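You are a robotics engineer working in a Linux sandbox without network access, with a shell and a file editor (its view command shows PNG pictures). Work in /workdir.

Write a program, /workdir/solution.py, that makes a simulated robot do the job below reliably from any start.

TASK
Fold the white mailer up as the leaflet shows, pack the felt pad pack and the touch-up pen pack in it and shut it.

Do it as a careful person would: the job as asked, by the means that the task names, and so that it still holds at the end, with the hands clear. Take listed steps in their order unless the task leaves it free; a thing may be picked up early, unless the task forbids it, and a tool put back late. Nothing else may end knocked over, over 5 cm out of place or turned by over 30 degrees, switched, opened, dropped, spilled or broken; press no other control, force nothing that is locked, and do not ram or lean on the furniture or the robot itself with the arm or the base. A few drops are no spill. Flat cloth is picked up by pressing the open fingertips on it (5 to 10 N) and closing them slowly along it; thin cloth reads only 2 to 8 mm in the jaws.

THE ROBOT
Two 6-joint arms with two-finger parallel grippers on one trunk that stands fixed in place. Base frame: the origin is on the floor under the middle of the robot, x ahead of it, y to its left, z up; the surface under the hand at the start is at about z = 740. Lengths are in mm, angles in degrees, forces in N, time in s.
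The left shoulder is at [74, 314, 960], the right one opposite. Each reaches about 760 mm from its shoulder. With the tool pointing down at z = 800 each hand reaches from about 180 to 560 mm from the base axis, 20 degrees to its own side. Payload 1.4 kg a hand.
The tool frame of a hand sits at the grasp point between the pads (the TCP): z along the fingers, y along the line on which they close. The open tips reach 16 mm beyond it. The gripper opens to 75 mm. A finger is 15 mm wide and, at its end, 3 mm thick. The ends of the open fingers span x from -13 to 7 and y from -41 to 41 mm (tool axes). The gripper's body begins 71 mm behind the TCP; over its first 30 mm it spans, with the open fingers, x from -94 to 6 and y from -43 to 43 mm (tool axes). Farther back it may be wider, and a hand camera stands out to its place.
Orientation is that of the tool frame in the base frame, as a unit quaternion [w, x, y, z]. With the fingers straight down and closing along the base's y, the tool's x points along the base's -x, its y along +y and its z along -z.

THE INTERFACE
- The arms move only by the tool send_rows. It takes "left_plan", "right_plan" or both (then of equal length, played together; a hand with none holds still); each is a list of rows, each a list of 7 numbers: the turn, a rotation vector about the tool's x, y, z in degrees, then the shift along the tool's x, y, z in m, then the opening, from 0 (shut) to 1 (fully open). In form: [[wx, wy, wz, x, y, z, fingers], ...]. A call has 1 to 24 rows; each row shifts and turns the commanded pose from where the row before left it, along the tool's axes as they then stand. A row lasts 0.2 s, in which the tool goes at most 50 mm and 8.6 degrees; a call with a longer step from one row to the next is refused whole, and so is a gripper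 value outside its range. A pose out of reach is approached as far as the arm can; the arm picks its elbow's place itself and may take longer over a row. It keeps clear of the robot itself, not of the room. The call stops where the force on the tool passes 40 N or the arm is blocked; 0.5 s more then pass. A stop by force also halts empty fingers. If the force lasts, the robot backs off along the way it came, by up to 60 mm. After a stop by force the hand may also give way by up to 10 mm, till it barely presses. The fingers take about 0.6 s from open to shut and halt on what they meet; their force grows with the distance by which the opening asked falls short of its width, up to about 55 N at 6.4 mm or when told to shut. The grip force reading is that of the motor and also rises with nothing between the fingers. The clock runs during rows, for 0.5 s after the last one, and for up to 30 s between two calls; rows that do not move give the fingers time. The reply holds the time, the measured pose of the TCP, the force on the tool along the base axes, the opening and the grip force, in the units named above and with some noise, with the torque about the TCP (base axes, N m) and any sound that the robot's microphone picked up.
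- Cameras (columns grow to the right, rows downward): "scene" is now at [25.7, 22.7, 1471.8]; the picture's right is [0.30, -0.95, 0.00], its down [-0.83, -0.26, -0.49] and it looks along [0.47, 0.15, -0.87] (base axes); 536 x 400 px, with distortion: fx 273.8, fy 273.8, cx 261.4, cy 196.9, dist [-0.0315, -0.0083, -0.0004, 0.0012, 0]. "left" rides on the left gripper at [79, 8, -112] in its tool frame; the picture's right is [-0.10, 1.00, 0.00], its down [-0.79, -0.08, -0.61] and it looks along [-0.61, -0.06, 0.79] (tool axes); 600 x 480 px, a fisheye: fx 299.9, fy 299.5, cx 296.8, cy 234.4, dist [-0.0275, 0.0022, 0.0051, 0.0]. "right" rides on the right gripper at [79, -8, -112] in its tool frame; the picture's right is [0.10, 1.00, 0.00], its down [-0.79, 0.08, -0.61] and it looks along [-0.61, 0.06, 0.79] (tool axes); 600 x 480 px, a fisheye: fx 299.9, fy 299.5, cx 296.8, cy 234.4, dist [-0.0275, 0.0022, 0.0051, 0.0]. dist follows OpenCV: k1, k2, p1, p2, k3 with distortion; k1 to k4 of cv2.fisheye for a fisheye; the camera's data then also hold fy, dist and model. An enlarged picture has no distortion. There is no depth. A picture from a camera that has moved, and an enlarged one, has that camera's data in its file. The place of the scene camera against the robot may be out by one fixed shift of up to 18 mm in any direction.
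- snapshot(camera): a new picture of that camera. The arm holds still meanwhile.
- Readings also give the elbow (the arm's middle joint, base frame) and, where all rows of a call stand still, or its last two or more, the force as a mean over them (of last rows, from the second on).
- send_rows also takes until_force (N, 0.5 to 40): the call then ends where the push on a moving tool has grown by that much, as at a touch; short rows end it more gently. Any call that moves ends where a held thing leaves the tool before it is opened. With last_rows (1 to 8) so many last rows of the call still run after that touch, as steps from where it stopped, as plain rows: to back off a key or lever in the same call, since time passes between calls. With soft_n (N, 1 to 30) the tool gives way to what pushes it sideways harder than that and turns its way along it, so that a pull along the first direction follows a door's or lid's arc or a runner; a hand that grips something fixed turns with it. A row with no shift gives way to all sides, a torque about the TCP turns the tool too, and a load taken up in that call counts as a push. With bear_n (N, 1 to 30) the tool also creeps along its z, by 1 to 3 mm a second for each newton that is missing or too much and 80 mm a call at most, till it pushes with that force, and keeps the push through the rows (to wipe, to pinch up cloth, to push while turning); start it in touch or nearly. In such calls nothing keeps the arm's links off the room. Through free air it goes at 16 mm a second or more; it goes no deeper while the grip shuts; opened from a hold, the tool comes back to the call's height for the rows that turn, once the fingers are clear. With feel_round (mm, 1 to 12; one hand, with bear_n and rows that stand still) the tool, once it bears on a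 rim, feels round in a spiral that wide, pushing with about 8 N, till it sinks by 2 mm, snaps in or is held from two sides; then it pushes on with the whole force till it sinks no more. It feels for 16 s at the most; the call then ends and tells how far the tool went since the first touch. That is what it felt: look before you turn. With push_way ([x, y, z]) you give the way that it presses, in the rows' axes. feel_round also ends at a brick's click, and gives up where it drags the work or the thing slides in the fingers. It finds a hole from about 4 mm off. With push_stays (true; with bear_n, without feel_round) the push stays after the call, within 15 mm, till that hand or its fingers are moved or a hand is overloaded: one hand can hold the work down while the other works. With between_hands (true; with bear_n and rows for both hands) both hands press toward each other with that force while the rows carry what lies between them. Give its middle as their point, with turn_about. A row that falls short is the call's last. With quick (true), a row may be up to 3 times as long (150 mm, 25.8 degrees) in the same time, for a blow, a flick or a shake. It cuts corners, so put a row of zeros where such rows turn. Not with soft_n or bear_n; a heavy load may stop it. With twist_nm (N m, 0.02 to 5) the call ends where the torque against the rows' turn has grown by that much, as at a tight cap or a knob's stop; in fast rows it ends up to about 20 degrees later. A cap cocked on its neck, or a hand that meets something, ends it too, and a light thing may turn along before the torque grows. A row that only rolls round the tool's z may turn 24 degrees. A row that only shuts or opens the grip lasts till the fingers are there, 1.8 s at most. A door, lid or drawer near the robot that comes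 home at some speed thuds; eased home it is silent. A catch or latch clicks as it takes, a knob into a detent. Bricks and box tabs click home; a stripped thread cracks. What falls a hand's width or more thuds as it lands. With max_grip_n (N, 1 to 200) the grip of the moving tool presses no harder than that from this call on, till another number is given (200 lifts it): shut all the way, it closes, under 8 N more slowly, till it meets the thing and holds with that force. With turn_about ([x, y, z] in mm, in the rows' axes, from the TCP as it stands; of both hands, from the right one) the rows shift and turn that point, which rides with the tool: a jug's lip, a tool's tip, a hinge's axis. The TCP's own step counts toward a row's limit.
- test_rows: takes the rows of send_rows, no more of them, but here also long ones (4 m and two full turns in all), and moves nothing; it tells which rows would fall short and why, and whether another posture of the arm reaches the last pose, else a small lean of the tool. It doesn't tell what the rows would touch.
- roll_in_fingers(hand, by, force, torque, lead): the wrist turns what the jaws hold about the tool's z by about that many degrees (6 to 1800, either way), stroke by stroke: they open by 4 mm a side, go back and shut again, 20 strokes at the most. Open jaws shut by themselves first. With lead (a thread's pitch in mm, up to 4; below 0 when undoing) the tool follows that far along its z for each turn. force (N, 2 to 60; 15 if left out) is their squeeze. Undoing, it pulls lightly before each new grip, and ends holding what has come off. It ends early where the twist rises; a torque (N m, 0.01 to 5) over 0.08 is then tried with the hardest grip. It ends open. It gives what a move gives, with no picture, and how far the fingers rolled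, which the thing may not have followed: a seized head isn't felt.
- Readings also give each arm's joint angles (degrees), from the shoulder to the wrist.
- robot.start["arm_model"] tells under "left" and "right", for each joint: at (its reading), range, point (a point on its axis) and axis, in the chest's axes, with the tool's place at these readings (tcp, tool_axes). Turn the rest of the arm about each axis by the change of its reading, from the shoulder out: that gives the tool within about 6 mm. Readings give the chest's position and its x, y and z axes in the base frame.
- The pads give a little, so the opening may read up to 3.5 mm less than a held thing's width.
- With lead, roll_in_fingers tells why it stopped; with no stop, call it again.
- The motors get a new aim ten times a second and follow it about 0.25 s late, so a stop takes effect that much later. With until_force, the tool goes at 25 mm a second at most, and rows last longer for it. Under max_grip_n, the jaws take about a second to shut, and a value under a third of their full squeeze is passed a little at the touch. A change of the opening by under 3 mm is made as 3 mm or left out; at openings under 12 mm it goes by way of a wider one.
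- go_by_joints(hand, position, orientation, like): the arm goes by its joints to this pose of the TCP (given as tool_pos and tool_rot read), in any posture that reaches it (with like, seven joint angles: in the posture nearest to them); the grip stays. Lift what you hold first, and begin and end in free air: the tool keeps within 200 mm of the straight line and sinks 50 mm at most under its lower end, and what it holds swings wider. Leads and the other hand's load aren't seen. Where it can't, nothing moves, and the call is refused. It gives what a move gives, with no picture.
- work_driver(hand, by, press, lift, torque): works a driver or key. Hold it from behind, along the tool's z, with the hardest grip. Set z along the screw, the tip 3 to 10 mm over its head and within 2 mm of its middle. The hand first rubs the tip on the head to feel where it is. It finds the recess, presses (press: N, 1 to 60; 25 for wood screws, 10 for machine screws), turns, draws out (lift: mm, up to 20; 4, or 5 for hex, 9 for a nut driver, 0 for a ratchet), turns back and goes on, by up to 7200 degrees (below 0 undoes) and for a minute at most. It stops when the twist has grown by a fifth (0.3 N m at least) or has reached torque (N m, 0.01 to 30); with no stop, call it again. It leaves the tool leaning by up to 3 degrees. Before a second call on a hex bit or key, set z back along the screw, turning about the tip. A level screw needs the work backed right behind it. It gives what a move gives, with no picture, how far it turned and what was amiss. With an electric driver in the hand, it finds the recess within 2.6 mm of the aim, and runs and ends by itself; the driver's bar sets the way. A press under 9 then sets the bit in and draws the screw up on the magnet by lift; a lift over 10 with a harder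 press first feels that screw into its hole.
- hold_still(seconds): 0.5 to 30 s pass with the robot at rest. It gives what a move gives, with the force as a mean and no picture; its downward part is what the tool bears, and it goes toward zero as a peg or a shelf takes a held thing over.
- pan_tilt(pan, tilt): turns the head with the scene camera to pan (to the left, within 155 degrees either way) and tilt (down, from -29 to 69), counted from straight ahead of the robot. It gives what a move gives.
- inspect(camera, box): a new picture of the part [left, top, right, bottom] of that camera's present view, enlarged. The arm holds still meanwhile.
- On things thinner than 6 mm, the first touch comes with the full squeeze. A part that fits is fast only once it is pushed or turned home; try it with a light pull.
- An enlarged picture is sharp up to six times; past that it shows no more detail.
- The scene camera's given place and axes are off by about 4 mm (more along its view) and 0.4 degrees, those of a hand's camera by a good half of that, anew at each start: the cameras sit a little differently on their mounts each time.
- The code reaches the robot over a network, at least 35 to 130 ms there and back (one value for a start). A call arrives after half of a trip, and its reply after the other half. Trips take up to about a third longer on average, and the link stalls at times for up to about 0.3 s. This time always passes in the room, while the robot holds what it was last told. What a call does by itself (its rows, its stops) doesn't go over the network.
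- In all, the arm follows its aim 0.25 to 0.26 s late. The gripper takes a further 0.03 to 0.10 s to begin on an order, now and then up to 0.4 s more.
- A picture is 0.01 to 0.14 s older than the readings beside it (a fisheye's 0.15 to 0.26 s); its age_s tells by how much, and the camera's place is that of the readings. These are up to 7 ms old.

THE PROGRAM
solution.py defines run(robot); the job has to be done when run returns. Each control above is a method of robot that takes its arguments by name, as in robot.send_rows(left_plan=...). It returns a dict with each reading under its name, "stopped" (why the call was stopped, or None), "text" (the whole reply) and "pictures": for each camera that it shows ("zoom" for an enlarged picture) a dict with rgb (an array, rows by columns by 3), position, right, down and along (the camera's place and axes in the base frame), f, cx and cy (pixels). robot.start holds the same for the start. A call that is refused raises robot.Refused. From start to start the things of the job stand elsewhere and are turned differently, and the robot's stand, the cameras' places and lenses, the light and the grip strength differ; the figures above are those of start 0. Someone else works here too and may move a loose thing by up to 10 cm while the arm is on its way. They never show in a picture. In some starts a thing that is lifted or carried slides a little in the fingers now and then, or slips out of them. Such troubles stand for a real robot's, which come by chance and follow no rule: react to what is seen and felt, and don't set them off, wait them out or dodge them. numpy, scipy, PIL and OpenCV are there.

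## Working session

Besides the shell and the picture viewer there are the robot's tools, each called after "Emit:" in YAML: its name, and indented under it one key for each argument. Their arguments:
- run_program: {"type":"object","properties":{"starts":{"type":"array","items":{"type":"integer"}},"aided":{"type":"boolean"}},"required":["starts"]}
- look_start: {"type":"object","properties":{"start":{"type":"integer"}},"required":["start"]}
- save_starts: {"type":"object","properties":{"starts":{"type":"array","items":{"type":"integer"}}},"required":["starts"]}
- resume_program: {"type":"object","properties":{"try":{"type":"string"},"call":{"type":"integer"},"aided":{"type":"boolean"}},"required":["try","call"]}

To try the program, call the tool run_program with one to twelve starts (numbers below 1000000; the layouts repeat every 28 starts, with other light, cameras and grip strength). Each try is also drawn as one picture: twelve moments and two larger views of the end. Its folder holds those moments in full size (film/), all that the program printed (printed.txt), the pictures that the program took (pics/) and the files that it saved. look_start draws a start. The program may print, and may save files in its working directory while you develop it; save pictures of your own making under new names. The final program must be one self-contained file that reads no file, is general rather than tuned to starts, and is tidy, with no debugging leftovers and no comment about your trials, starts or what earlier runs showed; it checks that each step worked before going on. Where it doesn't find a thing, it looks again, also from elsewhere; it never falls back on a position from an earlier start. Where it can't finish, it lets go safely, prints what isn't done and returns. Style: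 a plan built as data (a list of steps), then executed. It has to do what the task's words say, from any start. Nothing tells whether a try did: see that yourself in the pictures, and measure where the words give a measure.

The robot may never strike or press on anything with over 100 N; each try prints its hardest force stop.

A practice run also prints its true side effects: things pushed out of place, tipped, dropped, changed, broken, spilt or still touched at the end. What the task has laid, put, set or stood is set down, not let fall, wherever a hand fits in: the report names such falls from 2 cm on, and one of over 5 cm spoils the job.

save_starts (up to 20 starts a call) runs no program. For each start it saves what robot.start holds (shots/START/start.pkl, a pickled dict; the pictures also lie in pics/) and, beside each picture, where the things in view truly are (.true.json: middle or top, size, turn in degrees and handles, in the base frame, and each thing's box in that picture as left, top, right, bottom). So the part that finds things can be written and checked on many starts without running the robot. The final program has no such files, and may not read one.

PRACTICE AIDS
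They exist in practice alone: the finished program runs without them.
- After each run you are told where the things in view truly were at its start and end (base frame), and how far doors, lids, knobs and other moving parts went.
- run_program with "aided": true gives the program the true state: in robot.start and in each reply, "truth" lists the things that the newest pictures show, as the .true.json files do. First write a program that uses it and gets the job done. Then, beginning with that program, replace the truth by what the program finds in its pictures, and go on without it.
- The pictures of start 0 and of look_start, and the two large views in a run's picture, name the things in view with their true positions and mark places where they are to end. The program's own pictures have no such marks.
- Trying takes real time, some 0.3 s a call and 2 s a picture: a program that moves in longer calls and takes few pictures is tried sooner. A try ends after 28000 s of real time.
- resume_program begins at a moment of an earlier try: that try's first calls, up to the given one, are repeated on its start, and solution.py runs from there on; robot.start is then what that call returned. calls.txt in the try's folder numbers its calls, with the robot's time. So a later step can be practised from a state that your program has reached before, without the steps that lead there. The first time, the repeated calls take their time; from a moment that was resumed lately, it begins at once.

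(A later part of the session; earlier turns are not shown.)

View /tmp/m.png

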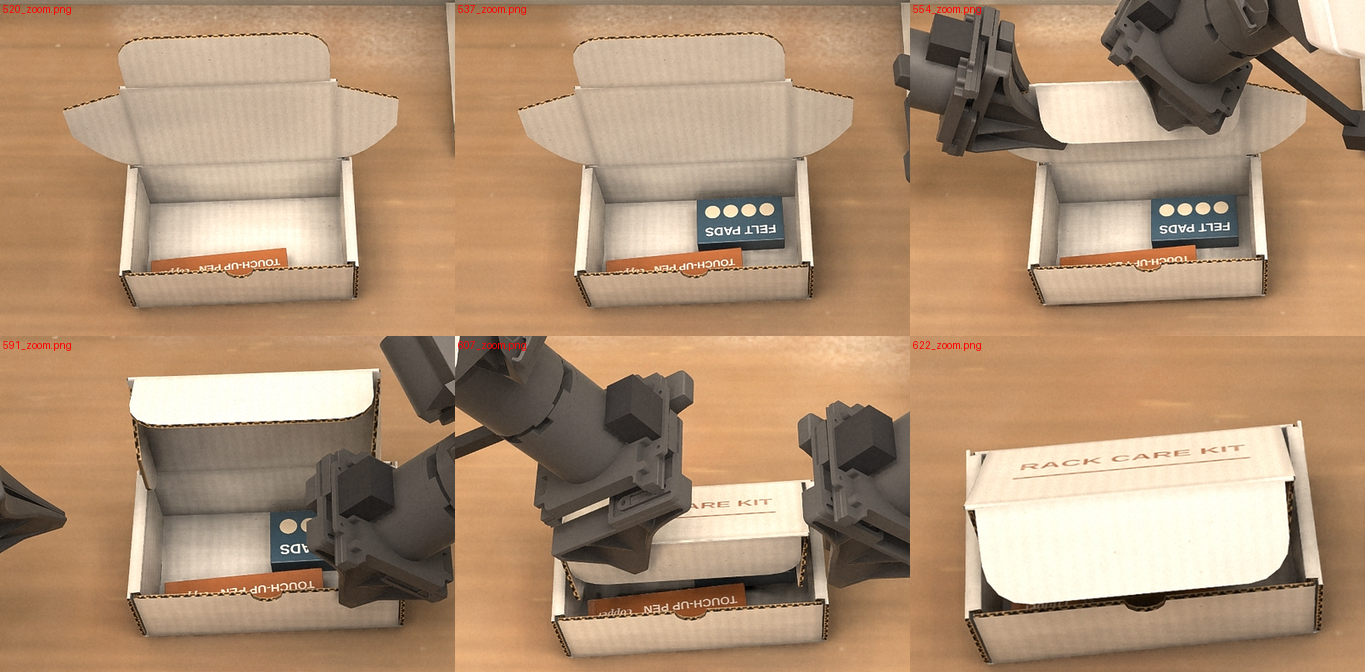

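```bash
cd /workdir; ls; ls dev; wc -l dev/*.py
```

```text
__pycache__
dev
old
pics
runs
shots
solution.py
start0
aided.py
arm.py
body.py
dbg.py
dry.py
exp.py
flat.py
geo.py
hand.pkl
mk.py
mont.py
ops.py
opt.py
pics.py
prep.py
push.py
scan.py
see.py
t.py
util.py
    79 dev/aided.py
   234 dev/arm.py
    99 dev/body.py
    17 dev/dbg.py
    84 dev/dry.py
     8 dev/exp.py
    60 dev/flat.py
   204 dev/geo.py
     8 dev/mk.py
    12 dev/mont.py
   440 dev/ops.py
    38 dev/opt.py
    11 dev/pics.py
   270 dev/prep.py
   137 dev/push.py
    44 dev/scan.py
   169 dev/see.py
    11 dev/t.py
    27 dev/util.py
  1952 total
```

```bash
cd /workdir/dev; cat ops.py
```

```text
BERTHS = {'pen pack': (1, 16, 0, 11, 28), 'felt pad pack': (17, 51, 18, 16, 0)}
BACK_CREASE = np.array([51.5, 0, 0])
# Where shut fingers hold the card down: x, y, their azimuth, dip and roll, and their force.
HOLDS = {'back wall': (103, -10, (-88, 46, 0), 24), 'rear of floor': (22, 52, (-88, 46, 0), 24),
         'flap': (-5, 142, (-80, 38, -55), 22), 'tray': (-5, 24, (-62, 54, 0), 24)}
# At these angles of an ear: the azimuth, dip and roll that keep the hand off the wing and the walls.
EAR_TURNS = {'front': ([-30, 30, 90, 150, 176], [-60, -70, -80, -100, -108], [48, 48, 48, 42, 40], [0] * 5),
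             'back': ([-35, 60, 90, 120, 176], [-42, -70, -70, -70, -52], [32, 32, 32, 28, 24], [-92] * 5)}


def swung(panel, deg, point):
    """Where a point of the flat blank gets to when this panel's crease is folded."""
    return at(hinge(*PANELS[panel][1:3], deg), point)


class Job(Bench):
    """Poses and forces are written for the left hand, in the mailer's frame; the right hand mirrors them."""

    def __init__(self, robot):
        super().__init__(robot)
        self.holds, self.tries = {self.left: None, self.right: None}, 0

    def way(self, arm, point, R, spot=END, push=(0, 0, 0), grip=None, **expect):
        """The waypoint at which this spot of the hand lies at this point."""
        M = MIRROR if arm.side < 0 else np.eye(4)
        T = self.box @ M @ pose(point - R @ spot, R) @ M
        return T, grip, list((self.box @ M)[:3, :3] @ push), {k.replace('_', ' ').replace('my', arm.name): v for k, v in expect.items()}

    def sweep(self, arm, way, start, end, force, most, stride=18):
        """Push a panel round its crease, never far ahead of it, and the harder the more the fingertip lags."""
        angles = np.arange(start - 10, end + 20, 2.)
        tips = np.array([at(way(a)[0], END) for a in angles])
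        reached, tired = start, 0
        while reached < end - 3 and tired < 3:
            aim = min(reached + stride, end + 4)
            self.go(arm, (way(aim)[0], way(aim - 10, force=force)[2], way(aim)[3]), speed=7, rest=1)
            before, reached = reached, angles[np.linalg.norm(tips - at(arm.now, END), axis=1).argmin()]
            tired += force >= most and reached < before + 4
            force = np.clip(force + np.clip(.13 * (aim - reached), -1, 2), 1, most)
        return reached

    def stand_by(self, arm):
        return self.way(arm, [-60, 230, 130], tool(-60, 55))

    def leave(self, arm, opening=None, rise=12):
        """Let go, draw the hand back along its fingers and take it to the side of the mailer."""
        self.go(arm, [0, 0, 0], opening, speed=14)
        T = raised(arm.goal, rise)
        _, y, z = at(inv(self.box) @ T, END)
        back = np.clip(min((105 - z) / -T[2, 2], 240 - y * arm.side), 0, 130)
        self.go(arm, T, T @ pose([0, 0, -back]), speed=14)
        self.go(arm, self.stand_by(arm), speed=25)
        self.holds[arm] = None

    def press(self, arm, name):
        """Hold the card down with the shut fingers, and see where it then lies."""
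        other = self.other(arm)
        for each in (arm, other) if name == 'tray' else (arm,):
            if self.holds[each]:
                self.leave(each)
        x, y, angles, force = HOLDS[name]
        R = tool(*angles)
        T, _, push, _ = self.way(arm, [x, y, CARD / 2], R, lowest(R, 0), (0, 0, -force))
        self.holds[arm] = name
        self.go(arm, (raised(T, 25) @ pose([0, 0, -100]), 0), raised(T, 25))
        self.go(arm, T, push, speed=8, rest=1)
        self.log('held')
        if self.holds[other]:
            self.leave(other)
        self.look()

    def hold(self, arm, name):
        """Hold the mailer down. If it has been pushed off its place, draw it back under the fingertips."""
        if self.holds[arm] != name:
            self.press(arm, name)
        for _ in range(3):
            off = gap(self.box, self.place)[0]
            if name == 'flap' or np.linalg.norm(off) < 14:
                return
            push = list(arm.push)
            self.go(arm, [0, 0, -8], (pose(off) @ arm.goal, list(2.5 * unit(off) - 8 * Z)), speed=5, rest=2)
            moved = (at(arm.now, END) - at(arm.goal, END)) * (X + Y)
            self.go(arm, (pose(moved) @ arm.goal, [0, 0, -8]), push, rest=1)
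            self.box = pose(off + moved) @ self.box
            self.log('drawn')
            self.look()

    def tilt_floor(self, arm):
        """Push the front edge toward the back crease till it rises: the floor stays a little tilted."""
        lean = rot(Y, -4) @ tool(-90, 62)
        spot = lowest(lean, OPENING)

        def edge(a, radius, force, **expect):
            tilt = hinge(BACK_CREASE, Y, a)
            return self.way(arm, at(tilt, [51.5 - radius, 45, -1.4]), lean, spot, tilt[:3, :3] @ [force, 0, min(1, a / 10)],
                            tilt=expect.get('tilt', a))
        self.go(arm, self.way(arm, [-120, 45, 70], lean, spot, grip=OPENING), self.way(arm, [-119, 45, 9], lean, spot), rest=2)
        self.sight(arm)
        self.press(self.other(arm), 'back wall')
        self.go(arm, self.way(arm, [-113, 45, -1.4], lean, spot), [0, 0, -7], speed=4, rest=1)
        self.go(arm, self.way(arm, [-109, 45, -1.4], lean, spot, (12, 0, -7)), speed=1, rest=1)
        self.go(arm, *[edge(a, 160.5, 8.5) for a in (0, 2, 5, 10, 16, 22, 27)], speed=7)
        self.log('V', True)
        self.go(arm, *[edge(a, 160.5, 6) for a in (20, 12)], edge(9, 172, 0, tilt=5), speed=7)
        self.log('off', True)

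    def front_way(self, arm, a, r=46, force=0., lean=None, opening=40, **expect):
        lean = np.interp(a, [95, 125], [25, 5]) if lean is None else lean
        return self.way(arm, swung('front', a, [-51.5 - r, 62, -1.5]), rot(Y, -lean) @ tool(-90, 62),
                        (6, -opening / 2, TIP), rot(Y, a) @ [0, 0, force], opening, **expect)

    def raise_front(self, arm):
        """Tilt the floor about the back crease, pinch the front wall and keep it up while the floor goes down."""
        def ramp(a, radius, opening=56, z=0, **expect):
            return self.way(arm, at(hinge(BACK_CREASE, Y, a), [51.5 - radius, 55, z - 1.5]), rot(Y, -30) @ tool(-90, 62),
                            (6, -opening / 2, TIP), grip=opening, **expect)

        def pinch(a, tilt=0., force=0., **expect):
            crease = at(hinge(BACK_CREASE, Y, tilt), [-51.5, 55, 0])
            return self.way(arm, crease + rot(Y, a) @ [-36, 0, 0], rot(Y, a - 90) @ tool(-90, 62), (6, 0, TIP),
                            (0, 0, -force), 0, tilt=tilt, front=a - tilt, **expect)
        self.travel({each: self.stand_by(each)[0] for each in self.holds})
        if self.folds['back'] < 8:
            self.tilt_floor(arm)
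        else:
            self.press(self.other(arm), 'back wall')
            self.go(arm, ramp(7, 190, z=90))
        self.go(arm, ramp(7, 176), ramp(2, 170), ramp(2.2, 154, tilt=6), speed=6)
        self.log('in')
        self.go(arm, *[ramp(a, *along(a, [5, 30, 58], [151, 148, 139], [56, 44, 16]), tilt=a + (60 - a) / 10)
                       for a in (*range(5, 54, 8), 58)], speed=8, rest=2)
        self.go(arm, pinch(59, 59), speed=4, rest=4)
        self.log('pinch', True)
        self.go(arm, *[pinch(a, a) for a in (70, 80, 88)], speed=8, rest=10)
        self.log('V', True)
        self.go(arm, *[pinch(max(a, 60), a) for a in (75, 60, 48)], speed=9)
        self.leave(self.other(arm))
        self.go(arm, *[pinch(60, tilt, 2, back=41) for tilt in range(40, -1, -10)], speed=9, rest=1)
        self.go(arm, *[pinch(a, 0, 3) for a in (70, 80, 90, 100, 106)], speed=6, rest=1)
        self.log('up', True)
        self.press(self.other(arm), 'rear of floor')
        self.go(arm, self.front_way(arm, 100, 40, lean=-10, opening=20), *[self.front_way(arm, a, front=max(a, 56)) for a in range(90, 39, -10)], speed=8)
        self.leave(arm)

    def push_front(self, arm, hold, end):
        """Card springs back, so a wall is first laid almost onto the floor and kept there a while."""
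        self.hold(self.other(arm), hold)
        start = self.folds['front'] - 14
        self.go(arm, self.front_way(arm, start + 15, 125), self.front_way(arm, start, 80), self.front_way(arm, start))
        self.go(arm, *[self.front_way(arm, a, force=np.interp(a, [start, 100, 136, 152], [0, 3, 3.5, 7]), front=max(a, start + 14))
                       for a in np.linspace(start, end, 12)], speed=6, rest=3)
        self.log('front', True)
        self.rig.call('hold_still', seconds=30 if end > 140 else 1 + 10 * self.tries)
        self.log('front')
        self.go(arm, *[self.front_way(arm, a, front=max(a, 85)) for a in np.linspace(end, 60, 10)], speed=8)
        self.leave(arm)

    def push_back(self, hold, end):
        """The same for the back wall, with the left hand's fingers laid behind the lid."""
        def peg(a, force=0., y=None, **expect):
            y = y or np.interp(a, [60, 90], [98, 68])
            r = np.interp(a, [60, 100, 140], [122, 105, 48])
            az, dip, below = along(a, [10, 90, 165], [-65, -93, -75], [24, 24, 35], [9 + (122 - min(y, 98)) * .8, 8, 8])
            return self.way(L, swung('back', a, [51.5 + r, y, -below]), tool(az + max(y - 98, 0) / 5, dip, -90), END, rot(Y, -a) @ [0, 0, force], 0, **expect)
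        L = self.left
        self.hold(self.right, hold)
        start = max(self.folds['back'] - 14, 18)
        self.go(L, self.way(L, [30, 200, 110], tool(-75, 45, -45), grip=0), raised(peg(start + 20, y=185)[0], 10), peg(start, y=160))
        self.go(L, peg(start), speed=12)
        self.log('under')
        self.go(L, *[peg(a, 1.5, back=np.clip(a, self.folds['back'], 151)) for a in np.linspace(start, end, 14)], speed=11, rest=2)
        self.log('back', True)
        if end > 140:
            self.go(L, peg(end, 6), rest=2)
        self.rig.call('hold_still', seconds=30 if end > 140 else 1 + 10 * self.tries)
        self.log('back')
        self.go(L, *[peg(a, back=max(a, 85)) for a in np.linspace(end, 62, 10)], speed=12)
        self.leave(L, rise=0)

    def spread_wing(self, arm):
        """A wing that leans in would catch the side flap, so pinch it and twist it back."""
        def wing(a, opening=0):
            point = at(self.frame('left wing', left_wing=a), [176, 117, 0])
            return self.way(arm, point, rot(Z, a) @ tool(-90, 66), grip=opening, my_wing=a)
        self.hold(self.other(arm), 'flap' if self.holds[self.other(arm)] == 'flap' else 'tray')
        start = self.folds[arm.name + ' wing']
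        self.go(arm, (wing(start)[0] @ pose([0, 0, -90]), 44))
        self.go(arm, wing(start, 44), wing(start), speed=12, rest=2, max_grip_n=30)
        self.go(arm, *[wing(a) for a in np.linspace(start, -17 - 6 * self.tries, 5)], speed=5, rest=5)
        self.log('spread', True)
        self.go(arm, wing(0), speed=5)
        self.leave(arm, 44)

    def fold_ear(self, arm, wall):
        """Lay an ear against the inside of its wall, from where it springs back to square."""
        name, end = f'{arm.name} {wall} ear', 1 if wall == 'back' else -1

        def ear(a, r=37., force=0., ear=None):
            point = swung(wall, self.folds[wall], swung(f'left {wall} ear', a, [end * 67.5, 89.5 + r, -7]))
            point[2] = 16
            R = tool(*along(a, *EAR_TURNS[wall]))
            return self.way(arm, point, R, END, rot(Z, end * a) @ [-end * force, 0, 0], 0, **{name: max(a - 4, start + 20) if ear is None else ear})
        self.hold(self.other(arm), 'tray')
        start = self.folds[name] - 20
        self.go(arm, (ear(start, 70)[0] @ pose([0, 0, -80]), 0))
        self.go(arm, ear(start, 70), ear(start), speed=10, rest=1)
        self.log('at')
        self.go(arm, *[ear(a, force=1.5 + self.tries) for a in np.linspace(start, 180, 11)], speed=8, rest=3)
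        self.log('ear', True)
        self.rig.call('hold_still', seconds=1 + 10 * self.tries)
        self.go(arm, *[ear(a, ear=max(a - 4, 92)) for a in range(160, 59, -20)], speed=10)
        self.log('off')
        self.leave(arm)

    def flap_way(self, arm, y, z, lean, opening=0, finger=0, force=(0, 0), x=-8, **expect):
        """finger: 1 for the outer fingertip, -1 for the inner one, 0 for the middle between them"""
        return self.way(arm, [x, y, z], rot(X, -lean) @ tool(0, 64), (6, finger * opening / 2, TIP), (0, *force), opening, **expect)

    def lift_flap(self, arm):
        self.hold(self.other(arm), 'tray')
        self.go(arm, self.flap_way(arm, 215, 120, 20), self.flap_way(arm, 228, 50, 4, OPENING, 1, x=-25))

        def edge(y, z, force=(0, 0), **expect):
            return self.flap_way(arm, y, z, 4, OPENING, 1, force, -25, **expect)
        self.go(arm, edge(222, 10), rest=1)
        self.go(arm, edge(218, -1.4), edge(218, -1.4, (0, -3)), speed=4, rest=1)
        self.go(arm, edge(213, -1.4, (-7, -3)), speed=2, rest=2)
        self.log('touch')

        def raised(a, share=1.):
            point, force = rot(X, a) @ [0, 61, -1.4], rot(X, .8 * a) @ [0, -share * np.interp(a, [0, 45], [7, 6]), 0]
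            return edge(152 + point[1], point[2], force[1:], my_top=a)
        self.go(arm, *[raised(a) for a in (3, 8, 14, 20, 28, 36, 44)], speed=5, rest=1)
        self.log('lift')
        self.go(arm, *[raised(a) for a in (52, 60, 68)], speed=5, rest=1)
        self.log('lift')
        self.go(arm, raised(58, .5), raised(48, 0), edge(225, 50, my_top=20), speed=6, rest=1)

    def roll_flap(self, arm):
        def peg(a, r, lean, force=0., **expect):
            _, y, z = swung('left outer', a, [0, 93 + r, 0])
            return self.flap_way(arm, y, z, lean, force=(rot(X, a) @ [0, 0, force])[1:], **expect)
        self.go(arm, self.flap_way(arm, 245, 45, 30), self.flap_way(arm, 228, 9, 58), self.flap_way(arm, 180, 7, 58, my_top=45), speed=12)
        self.log('under')
        self.go(arm, *[peg(a, 80, np.interp(a, [10, 100], [58, 45]), 1.5, my_outer=a - 8) for a in range(15, 96, 10)], speed=8, rest=1)
        self.log('up', True)
        self.go(arm, self.flap_way(arm, 72, 78, 28, force=(-2, -1), my_outer=90, my_top=50), self.flap_way(arm, 72, 78, 26, 46, -1, (-2, -1)), speed=5, rest=1)
        self.log('open')
        self.go(arm, self.flap_way(arm, 60, 70, 20, 52, -1, (-1.5, -2), my_top=75), self.flap_way(arm, 53, 59, 14, 52, -1, (0, -3), my_top=90), speed=5, rest=1)
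        self.log('over', True)
        self.go(arm, self.flap_way(arm, 53, 46, 10, 48, -1, (0, -3), my_inner=22), self.flap_way(arm, 58, 32, 6, 39, -1, (0, -2), my_inner=45),
                self.flap_way(arm, 68, 22, 3, 27, -1, (0, -1), my_inner=65), speed=4, rest=1)
        self.log('down', True)
        self.go(arm, self.flap_way(arm, 86, 22, 0, 0, my_inner=90), rest=2, max_grip_n=25)
        self.log('pinch')
        for lean, pull in ((12, 4), (18, 6), (24, 8), (24, 10)):
            self.go(arm, self.flap_way(arm, 88, 25, lean, 0, force=(0, pull)), rest=2)
            self.log('rock')
            self.go(arm, self.flap_way(arm, 89, 24, 0, 0, force=(0, pull)), rest=3)
            self.log('pull')
            if arm.width < 12:
                break
        self.rig.heard.clear()
        for force in (16, 24, 30):
            self.go(arm, self.flap_way(arm, 88, 22, 0, 0, force=(0, -force)), rest=3)
            self.log('push')
            if 'click' in self.rig.heard:
                break
        self.go(arm, [0, 0, 0])
        self.go(arm, self.flap_way(arm, 89, 20, 0, 30), self.flap_way(arm, 89, 85, 0, 30), speed=10, rest=1)
        self.leave(arm)

    def withdraw(self):
        """Take both hands off the mailer and out of the head camera's view."""
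        for arm in self.holds:
            if self.holds[arm]:
                self.leave(arm)
        self.clear_view()

    def pack_in(self, name, arm):
        """Set a pack on the floor of the tray, with the wrist leaning away from the lid."""
        (x, y, offset, lean, shove), width = BERTHS[name], PACKS[name][1]
        z = CARD / 2 + 6 * np.cos(np.radians(lean)) + width / 2 * np.sin(np.radians(lean))

        def over(x, y, z, lean=lean):
            return self.way(arm, [x, y, z], rot(Y, -lean) @ tool(-90, 70))[0]
        beside = over(-15, 215, 22, 0)

        def ways(pack):
            for grasp in grasps(pack, 70, offset):
                for extra in (0, -360 * arm.side):
                    yield carried(grasp, beside[:3, 3] * (X + Y) + grasp[:3, 3] * Z, gap(grasp, beside)[1][2] + extra, 9)
        self.withdraw()
        way = self.take(arm, name, ways)
        self.carry(arm, name, *[raised(T, 18) for T in way])
        self.carry(arm, name, over(-15, 215, 86, 4), over(-8, y + 10, 86, 7), over(x / 2 - 3, y, 58, lean * .7), over(x - lean / 4, y, z + 22))
        self.log('in')
        self.carry(arm, name, over(x, y, z + 8), (over(x, y, z), [0, 0, -1.5]), speed=4)
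        self.log('set', True)
        self.go(arm, [0, 0, 0], width + 6, rest=3)
        self.go(arm, over(x - lean / 6, y, z + 24), speed=8, max_grip_n=200)
        if shove:
            self.go(arm, 0, over(x + 26, y, 28, 18), over(x + 26, y, 7, 18), speed=8)
            self.go(arm, over(x + 17 - shove, y, 7, 9), speed=4, rest=2)
            self.log('shove', True)
            self.go(arm, over(x + 22 - shove, y, 12, 10), speed=5)
        self.go(arm, over(0, y, 70, 10), over(-15, y + 40, 100, 6), over(-30, 215, 120, 0), speed=10)

    def frame(self, panel, **folds):
        return panel_poses(np.eye(4), {**self.folds, **{k.replace('_', ' '): v for k, v in folds.items()}})[panel]

    def hold_wall(self, arm):
        def wall(y, z, opening, force=0.):
            return self.way(arm, [-51.5, y, z], tool(-90, 46), (6, 0, TIP), (0, 0, -force), opening)
        self.holds[arm] = 'front wall'
        self.go(arm, wall(90, 95, 24), wall(55, 36, 24), speed=14)
        self.go(arm, wall(55, 36, 0), wall(55, 36, 0, 5), rest=3, max_grip_n=30)
        self.log('hold')

    def hold_lid(self, arm):
        def lid(y, u, opening, force=0., az=-90, dip=26):
            F = self.frame('lid')
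            return self.way(arm, at(F, [109.5 + u, y, 0]), F[:3, :3] @ rot(Y, 90) @ tool(az, dip), (6, 0, TIP), (0, 0, -force), opening)
        self.holds[arm] = 'lid'
        self.go(arm, self.way(arm, [-10, 175, 125], tool(-80, 38)), lid(150, 56, 50, az=-83, dip=32), lid(110, 40, 50, az=-86, dip=29), lid(64, 22, 44), speed=16)
        self.go(arm, lid(64, 22, 0), lid(64, 22, 0, 4), rest=3, max_grip_n=45)
        self.log('hold')

    def let_go(self, arm, back=70, opening=24.):
        self.go(arm, [0, 0, 0], opening, speed=14)
        T = arm.goal @ pose([0, 0, -back])
        self.go(arm, nudge(T, [0, 0, 0, 0, 0, -6 * arm.side * -1]) if back > 80 else T, speed=14)

    def fold_tuck(self, arm):
        self.travel({each: self.way(each, [-20, 200, 150], tool(-80, 45))[0] for each in (self.left, self.right)})
        self.hold_lid(self.other(arm))

        def tuck(a, s=None, force=0., y=15, tuck=None):
            s = s or np.interp(a, [90, 150], [45, 39])
            F = self.frame('tuck', tuck=a)
            R = tool(*along(a, [-20, 40, 90, 160], [-78, -80, -80, -68], [34, 38, 48, 50]))
            return self.way(arm, at(F, [208.4 + s, y, -6]), R, END, F[:3, 2] * force, 0, tuck=max(a - 6, 0) if tuck is None else tuck)
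        self.go(arm, self.way(arm, [20, 150, 195], tool(-76, 34), grip=0), tuck(-26, y=95), tuck(-26))
        self.go(arm, tuck(-8, force=1), speed=7)
        self.sweep(arm, tuck, -8, 165, 4, 10)
        self.log('tuck', True)
        self.go(arm, *[tuck(a, tuck=max(a - 6, 80)) for a in range(140, 59, -20)], tuck(50, 60, tuck=80), speed=10)

    def fold_wing(self, arm):
        def wing(a, d=36, force=0., wing=None):
            F = self.frame('left wing', left_wing=a)
            R = tool(*along(a, [0, 170], [-76, -45], [28, 24], [0, 40]))
            return self.way(arm, at(F, [109.5 + 40, 81 + d, -7]), R, END, F[:3, 2] * force, 0, my_wing=max(a - 8, 0) if wing is None else wing)
        self.go(arm, self.way(arm, [15, 175, 145], tool(-76, 38), grip=0))
        for dwell in (5, 20, 30):
            start = self.folds[arm.name + ' wing'] - 22
            self.go(arm, wing(start, 75), wing(start))
            self.sweep(arm, wing, start, 178, 2, 7, 26)
            self.rig.call('hold_still', seconds=dwell)
            self.log('wing')
            self.go(arm, *[wing(a, force=1, wing=a - 8) for a in range(160, 99, -20)], wing(80, wing=90), speed=6)
            self.log('back')
            self.go(arm, wing(60, wing=90), wing(60, 80, wing=90), speed=8)
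            self.look()
            if self.folds[arm.name + ' wing'] > 83:
                break

    def change_hold(self):
        self.let_go(self.left, 85, 44.)
        self.holds[self.left] = None
        self.hold_wall(self.right)

    def shut_lid(self, arm):
        def wedge(lid, a, s, gap=0., force=3., lift=0., **expect):
            """The front fingertip on the tuck, s from its crease, and the rear one on the lid."""
            front, F = at(self.frame('tuck', lid=lid, tuck=a), [208.4 + s, 30, -1.5]), self.frame('lid', lid=lid)
            opening = (at(inv(F), front)[2] + 1.5) / -F[0, 2] + gap
            R = tool(-90, np.interp(a, [60, 100], [48, 58]))
            return self.way(arm, front + [0, 0, lift], R, (6, -opening / 2, TIP), (0, 0, -force), opening, **{'lid': lid, 'tuck': a, **expect})
        rest = self.folds['tuck']
        if rest < 68 or min(self.folds['left wing'], self.folds['right wing']) < 80:
            raise Trouble('not folded')
        self.go(arm, self.way(arm, [-10, 140, 175], tool(-80, 42)), self.way(arm, [25, 110, 190], tool(-90, 42), grip=52), wedge(0, rest, 40, 12, 0, 12), rest=1)
        self.go(arm, wedge(2, 92, 40, 12, 1.5), wedge(4, 104, 38, 8, 2), wedge(6, 112, 34, 5, 2), speed=5, rest=1)
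        self.log('wedge')
        self.let_go(self.other(arm))
        force = np.array([-1., 0, -4])
        for lid in (16, 26, 36, 45, 53, 60, 66, 71):
            T = wedge(lid, 112, np.interp(lid, [16, 71], [32, 15]), np.interp(lid, [16, 71], [4, 1]))
            self.go(arm, (T[0], T[1], list(self.box[:3, :3] @ force), T[3]), speed=6, rest=1)
            lag = self.box[:3, :3].T @ (at(arm.goal, END) - at(arm.now, END))
            self.log(f'lid {lid} f={force} lag={lag}', lid == 71)
            force = np.clip(force + lag * [.15, 0, .3], [-4, 0, -11], [4, 0, -4])

        def top(lid, force=0., u=62):
            return self.way(arm, at(self.frame('lid', lid=lid), [109.5 + u, 30, -1.5]), tool(-90, 60), (6, 32, TIP), (0, 0, -force), 64, lid=lid, tuck=200 - lid * 1.22)
        self.go(arm, top(72, 3, 58), speed=4, rest=2)
        self.log('open')
        self.go(arm, top(82, 3), top(90, 4), speed=4, rest=2)
        self.log('down', True)
        for force in (10, 18, 26):
            self.go(arm, top(90, force), rest=3)
            self.log('press')
        self.go(arm, top(90, 1), rest=2)
        self.log('ease')
        self.go(arm, top(80, 0), rest=2, speed=4)
        self.log('ease')
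        self.leave(arm)
        self.leave(self.other(arm))


def bent(name, least):
    return lambda job: job.folds[name] >= least


def spread(side):
    return lambda job: job.folds[side + ' wing'] < 4


def lifted(side):
    return lambda job: at(job.frame(side + ' inner'), [0, 213 if side == 'left' else -213, 0])[2] > 14


def locked(side):
    return lambda job: job.folds[side + ' outer'] > 84 and job.folds[side + ' top'] + job.folds[side + ' inner'] > 170


PLAN = [('survey', (), None), ('calibrate', (), None), ('park', ('felt pad pack', 'right'), None), ('park', ('pen pack', 'left'), None),
        ('slide_blank', (), None), ('calibrate', (), None),
        ('raise_front', ('right',), bent('front', 30)), ('push_front', ('right', 'rear of floor', 152), bent('front', 78)),
        ('push_back', ('flap', 158), bent('back', 78)),
        *[('spread_wing', (side,), spread(side)) for side in HANDS],
        *[('fold_ear', (side, wall), bent(f'{side} {wall} ear', 86)) for side in HANDS for wall in ('front', 'back')],
        ('push_front', ('right', 'tray', 96), bent('front', 83)), ('push_back', ('flap', 100), bent('back', 84)),
        *[step for side in ('right', 'left') for step in (('lift_flap', (side,), lifted(side)), ('roll_flap', (side,), locked(side)))],
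        ('pack_in', ('pen pack', 'left'), None), ('pack_in', ('felt pad pack', 'right'), None),
        ('fold_tuck', ('right',), bent('tuck', 68)), ('fold_wing', ('right',), bent('right wing', 83)), ('change_hold', (), None),
        ('fold_wing', ('left',), bent('left wing', 83)), ('shut_lid', ('left',), bent('lid', 85))]
```

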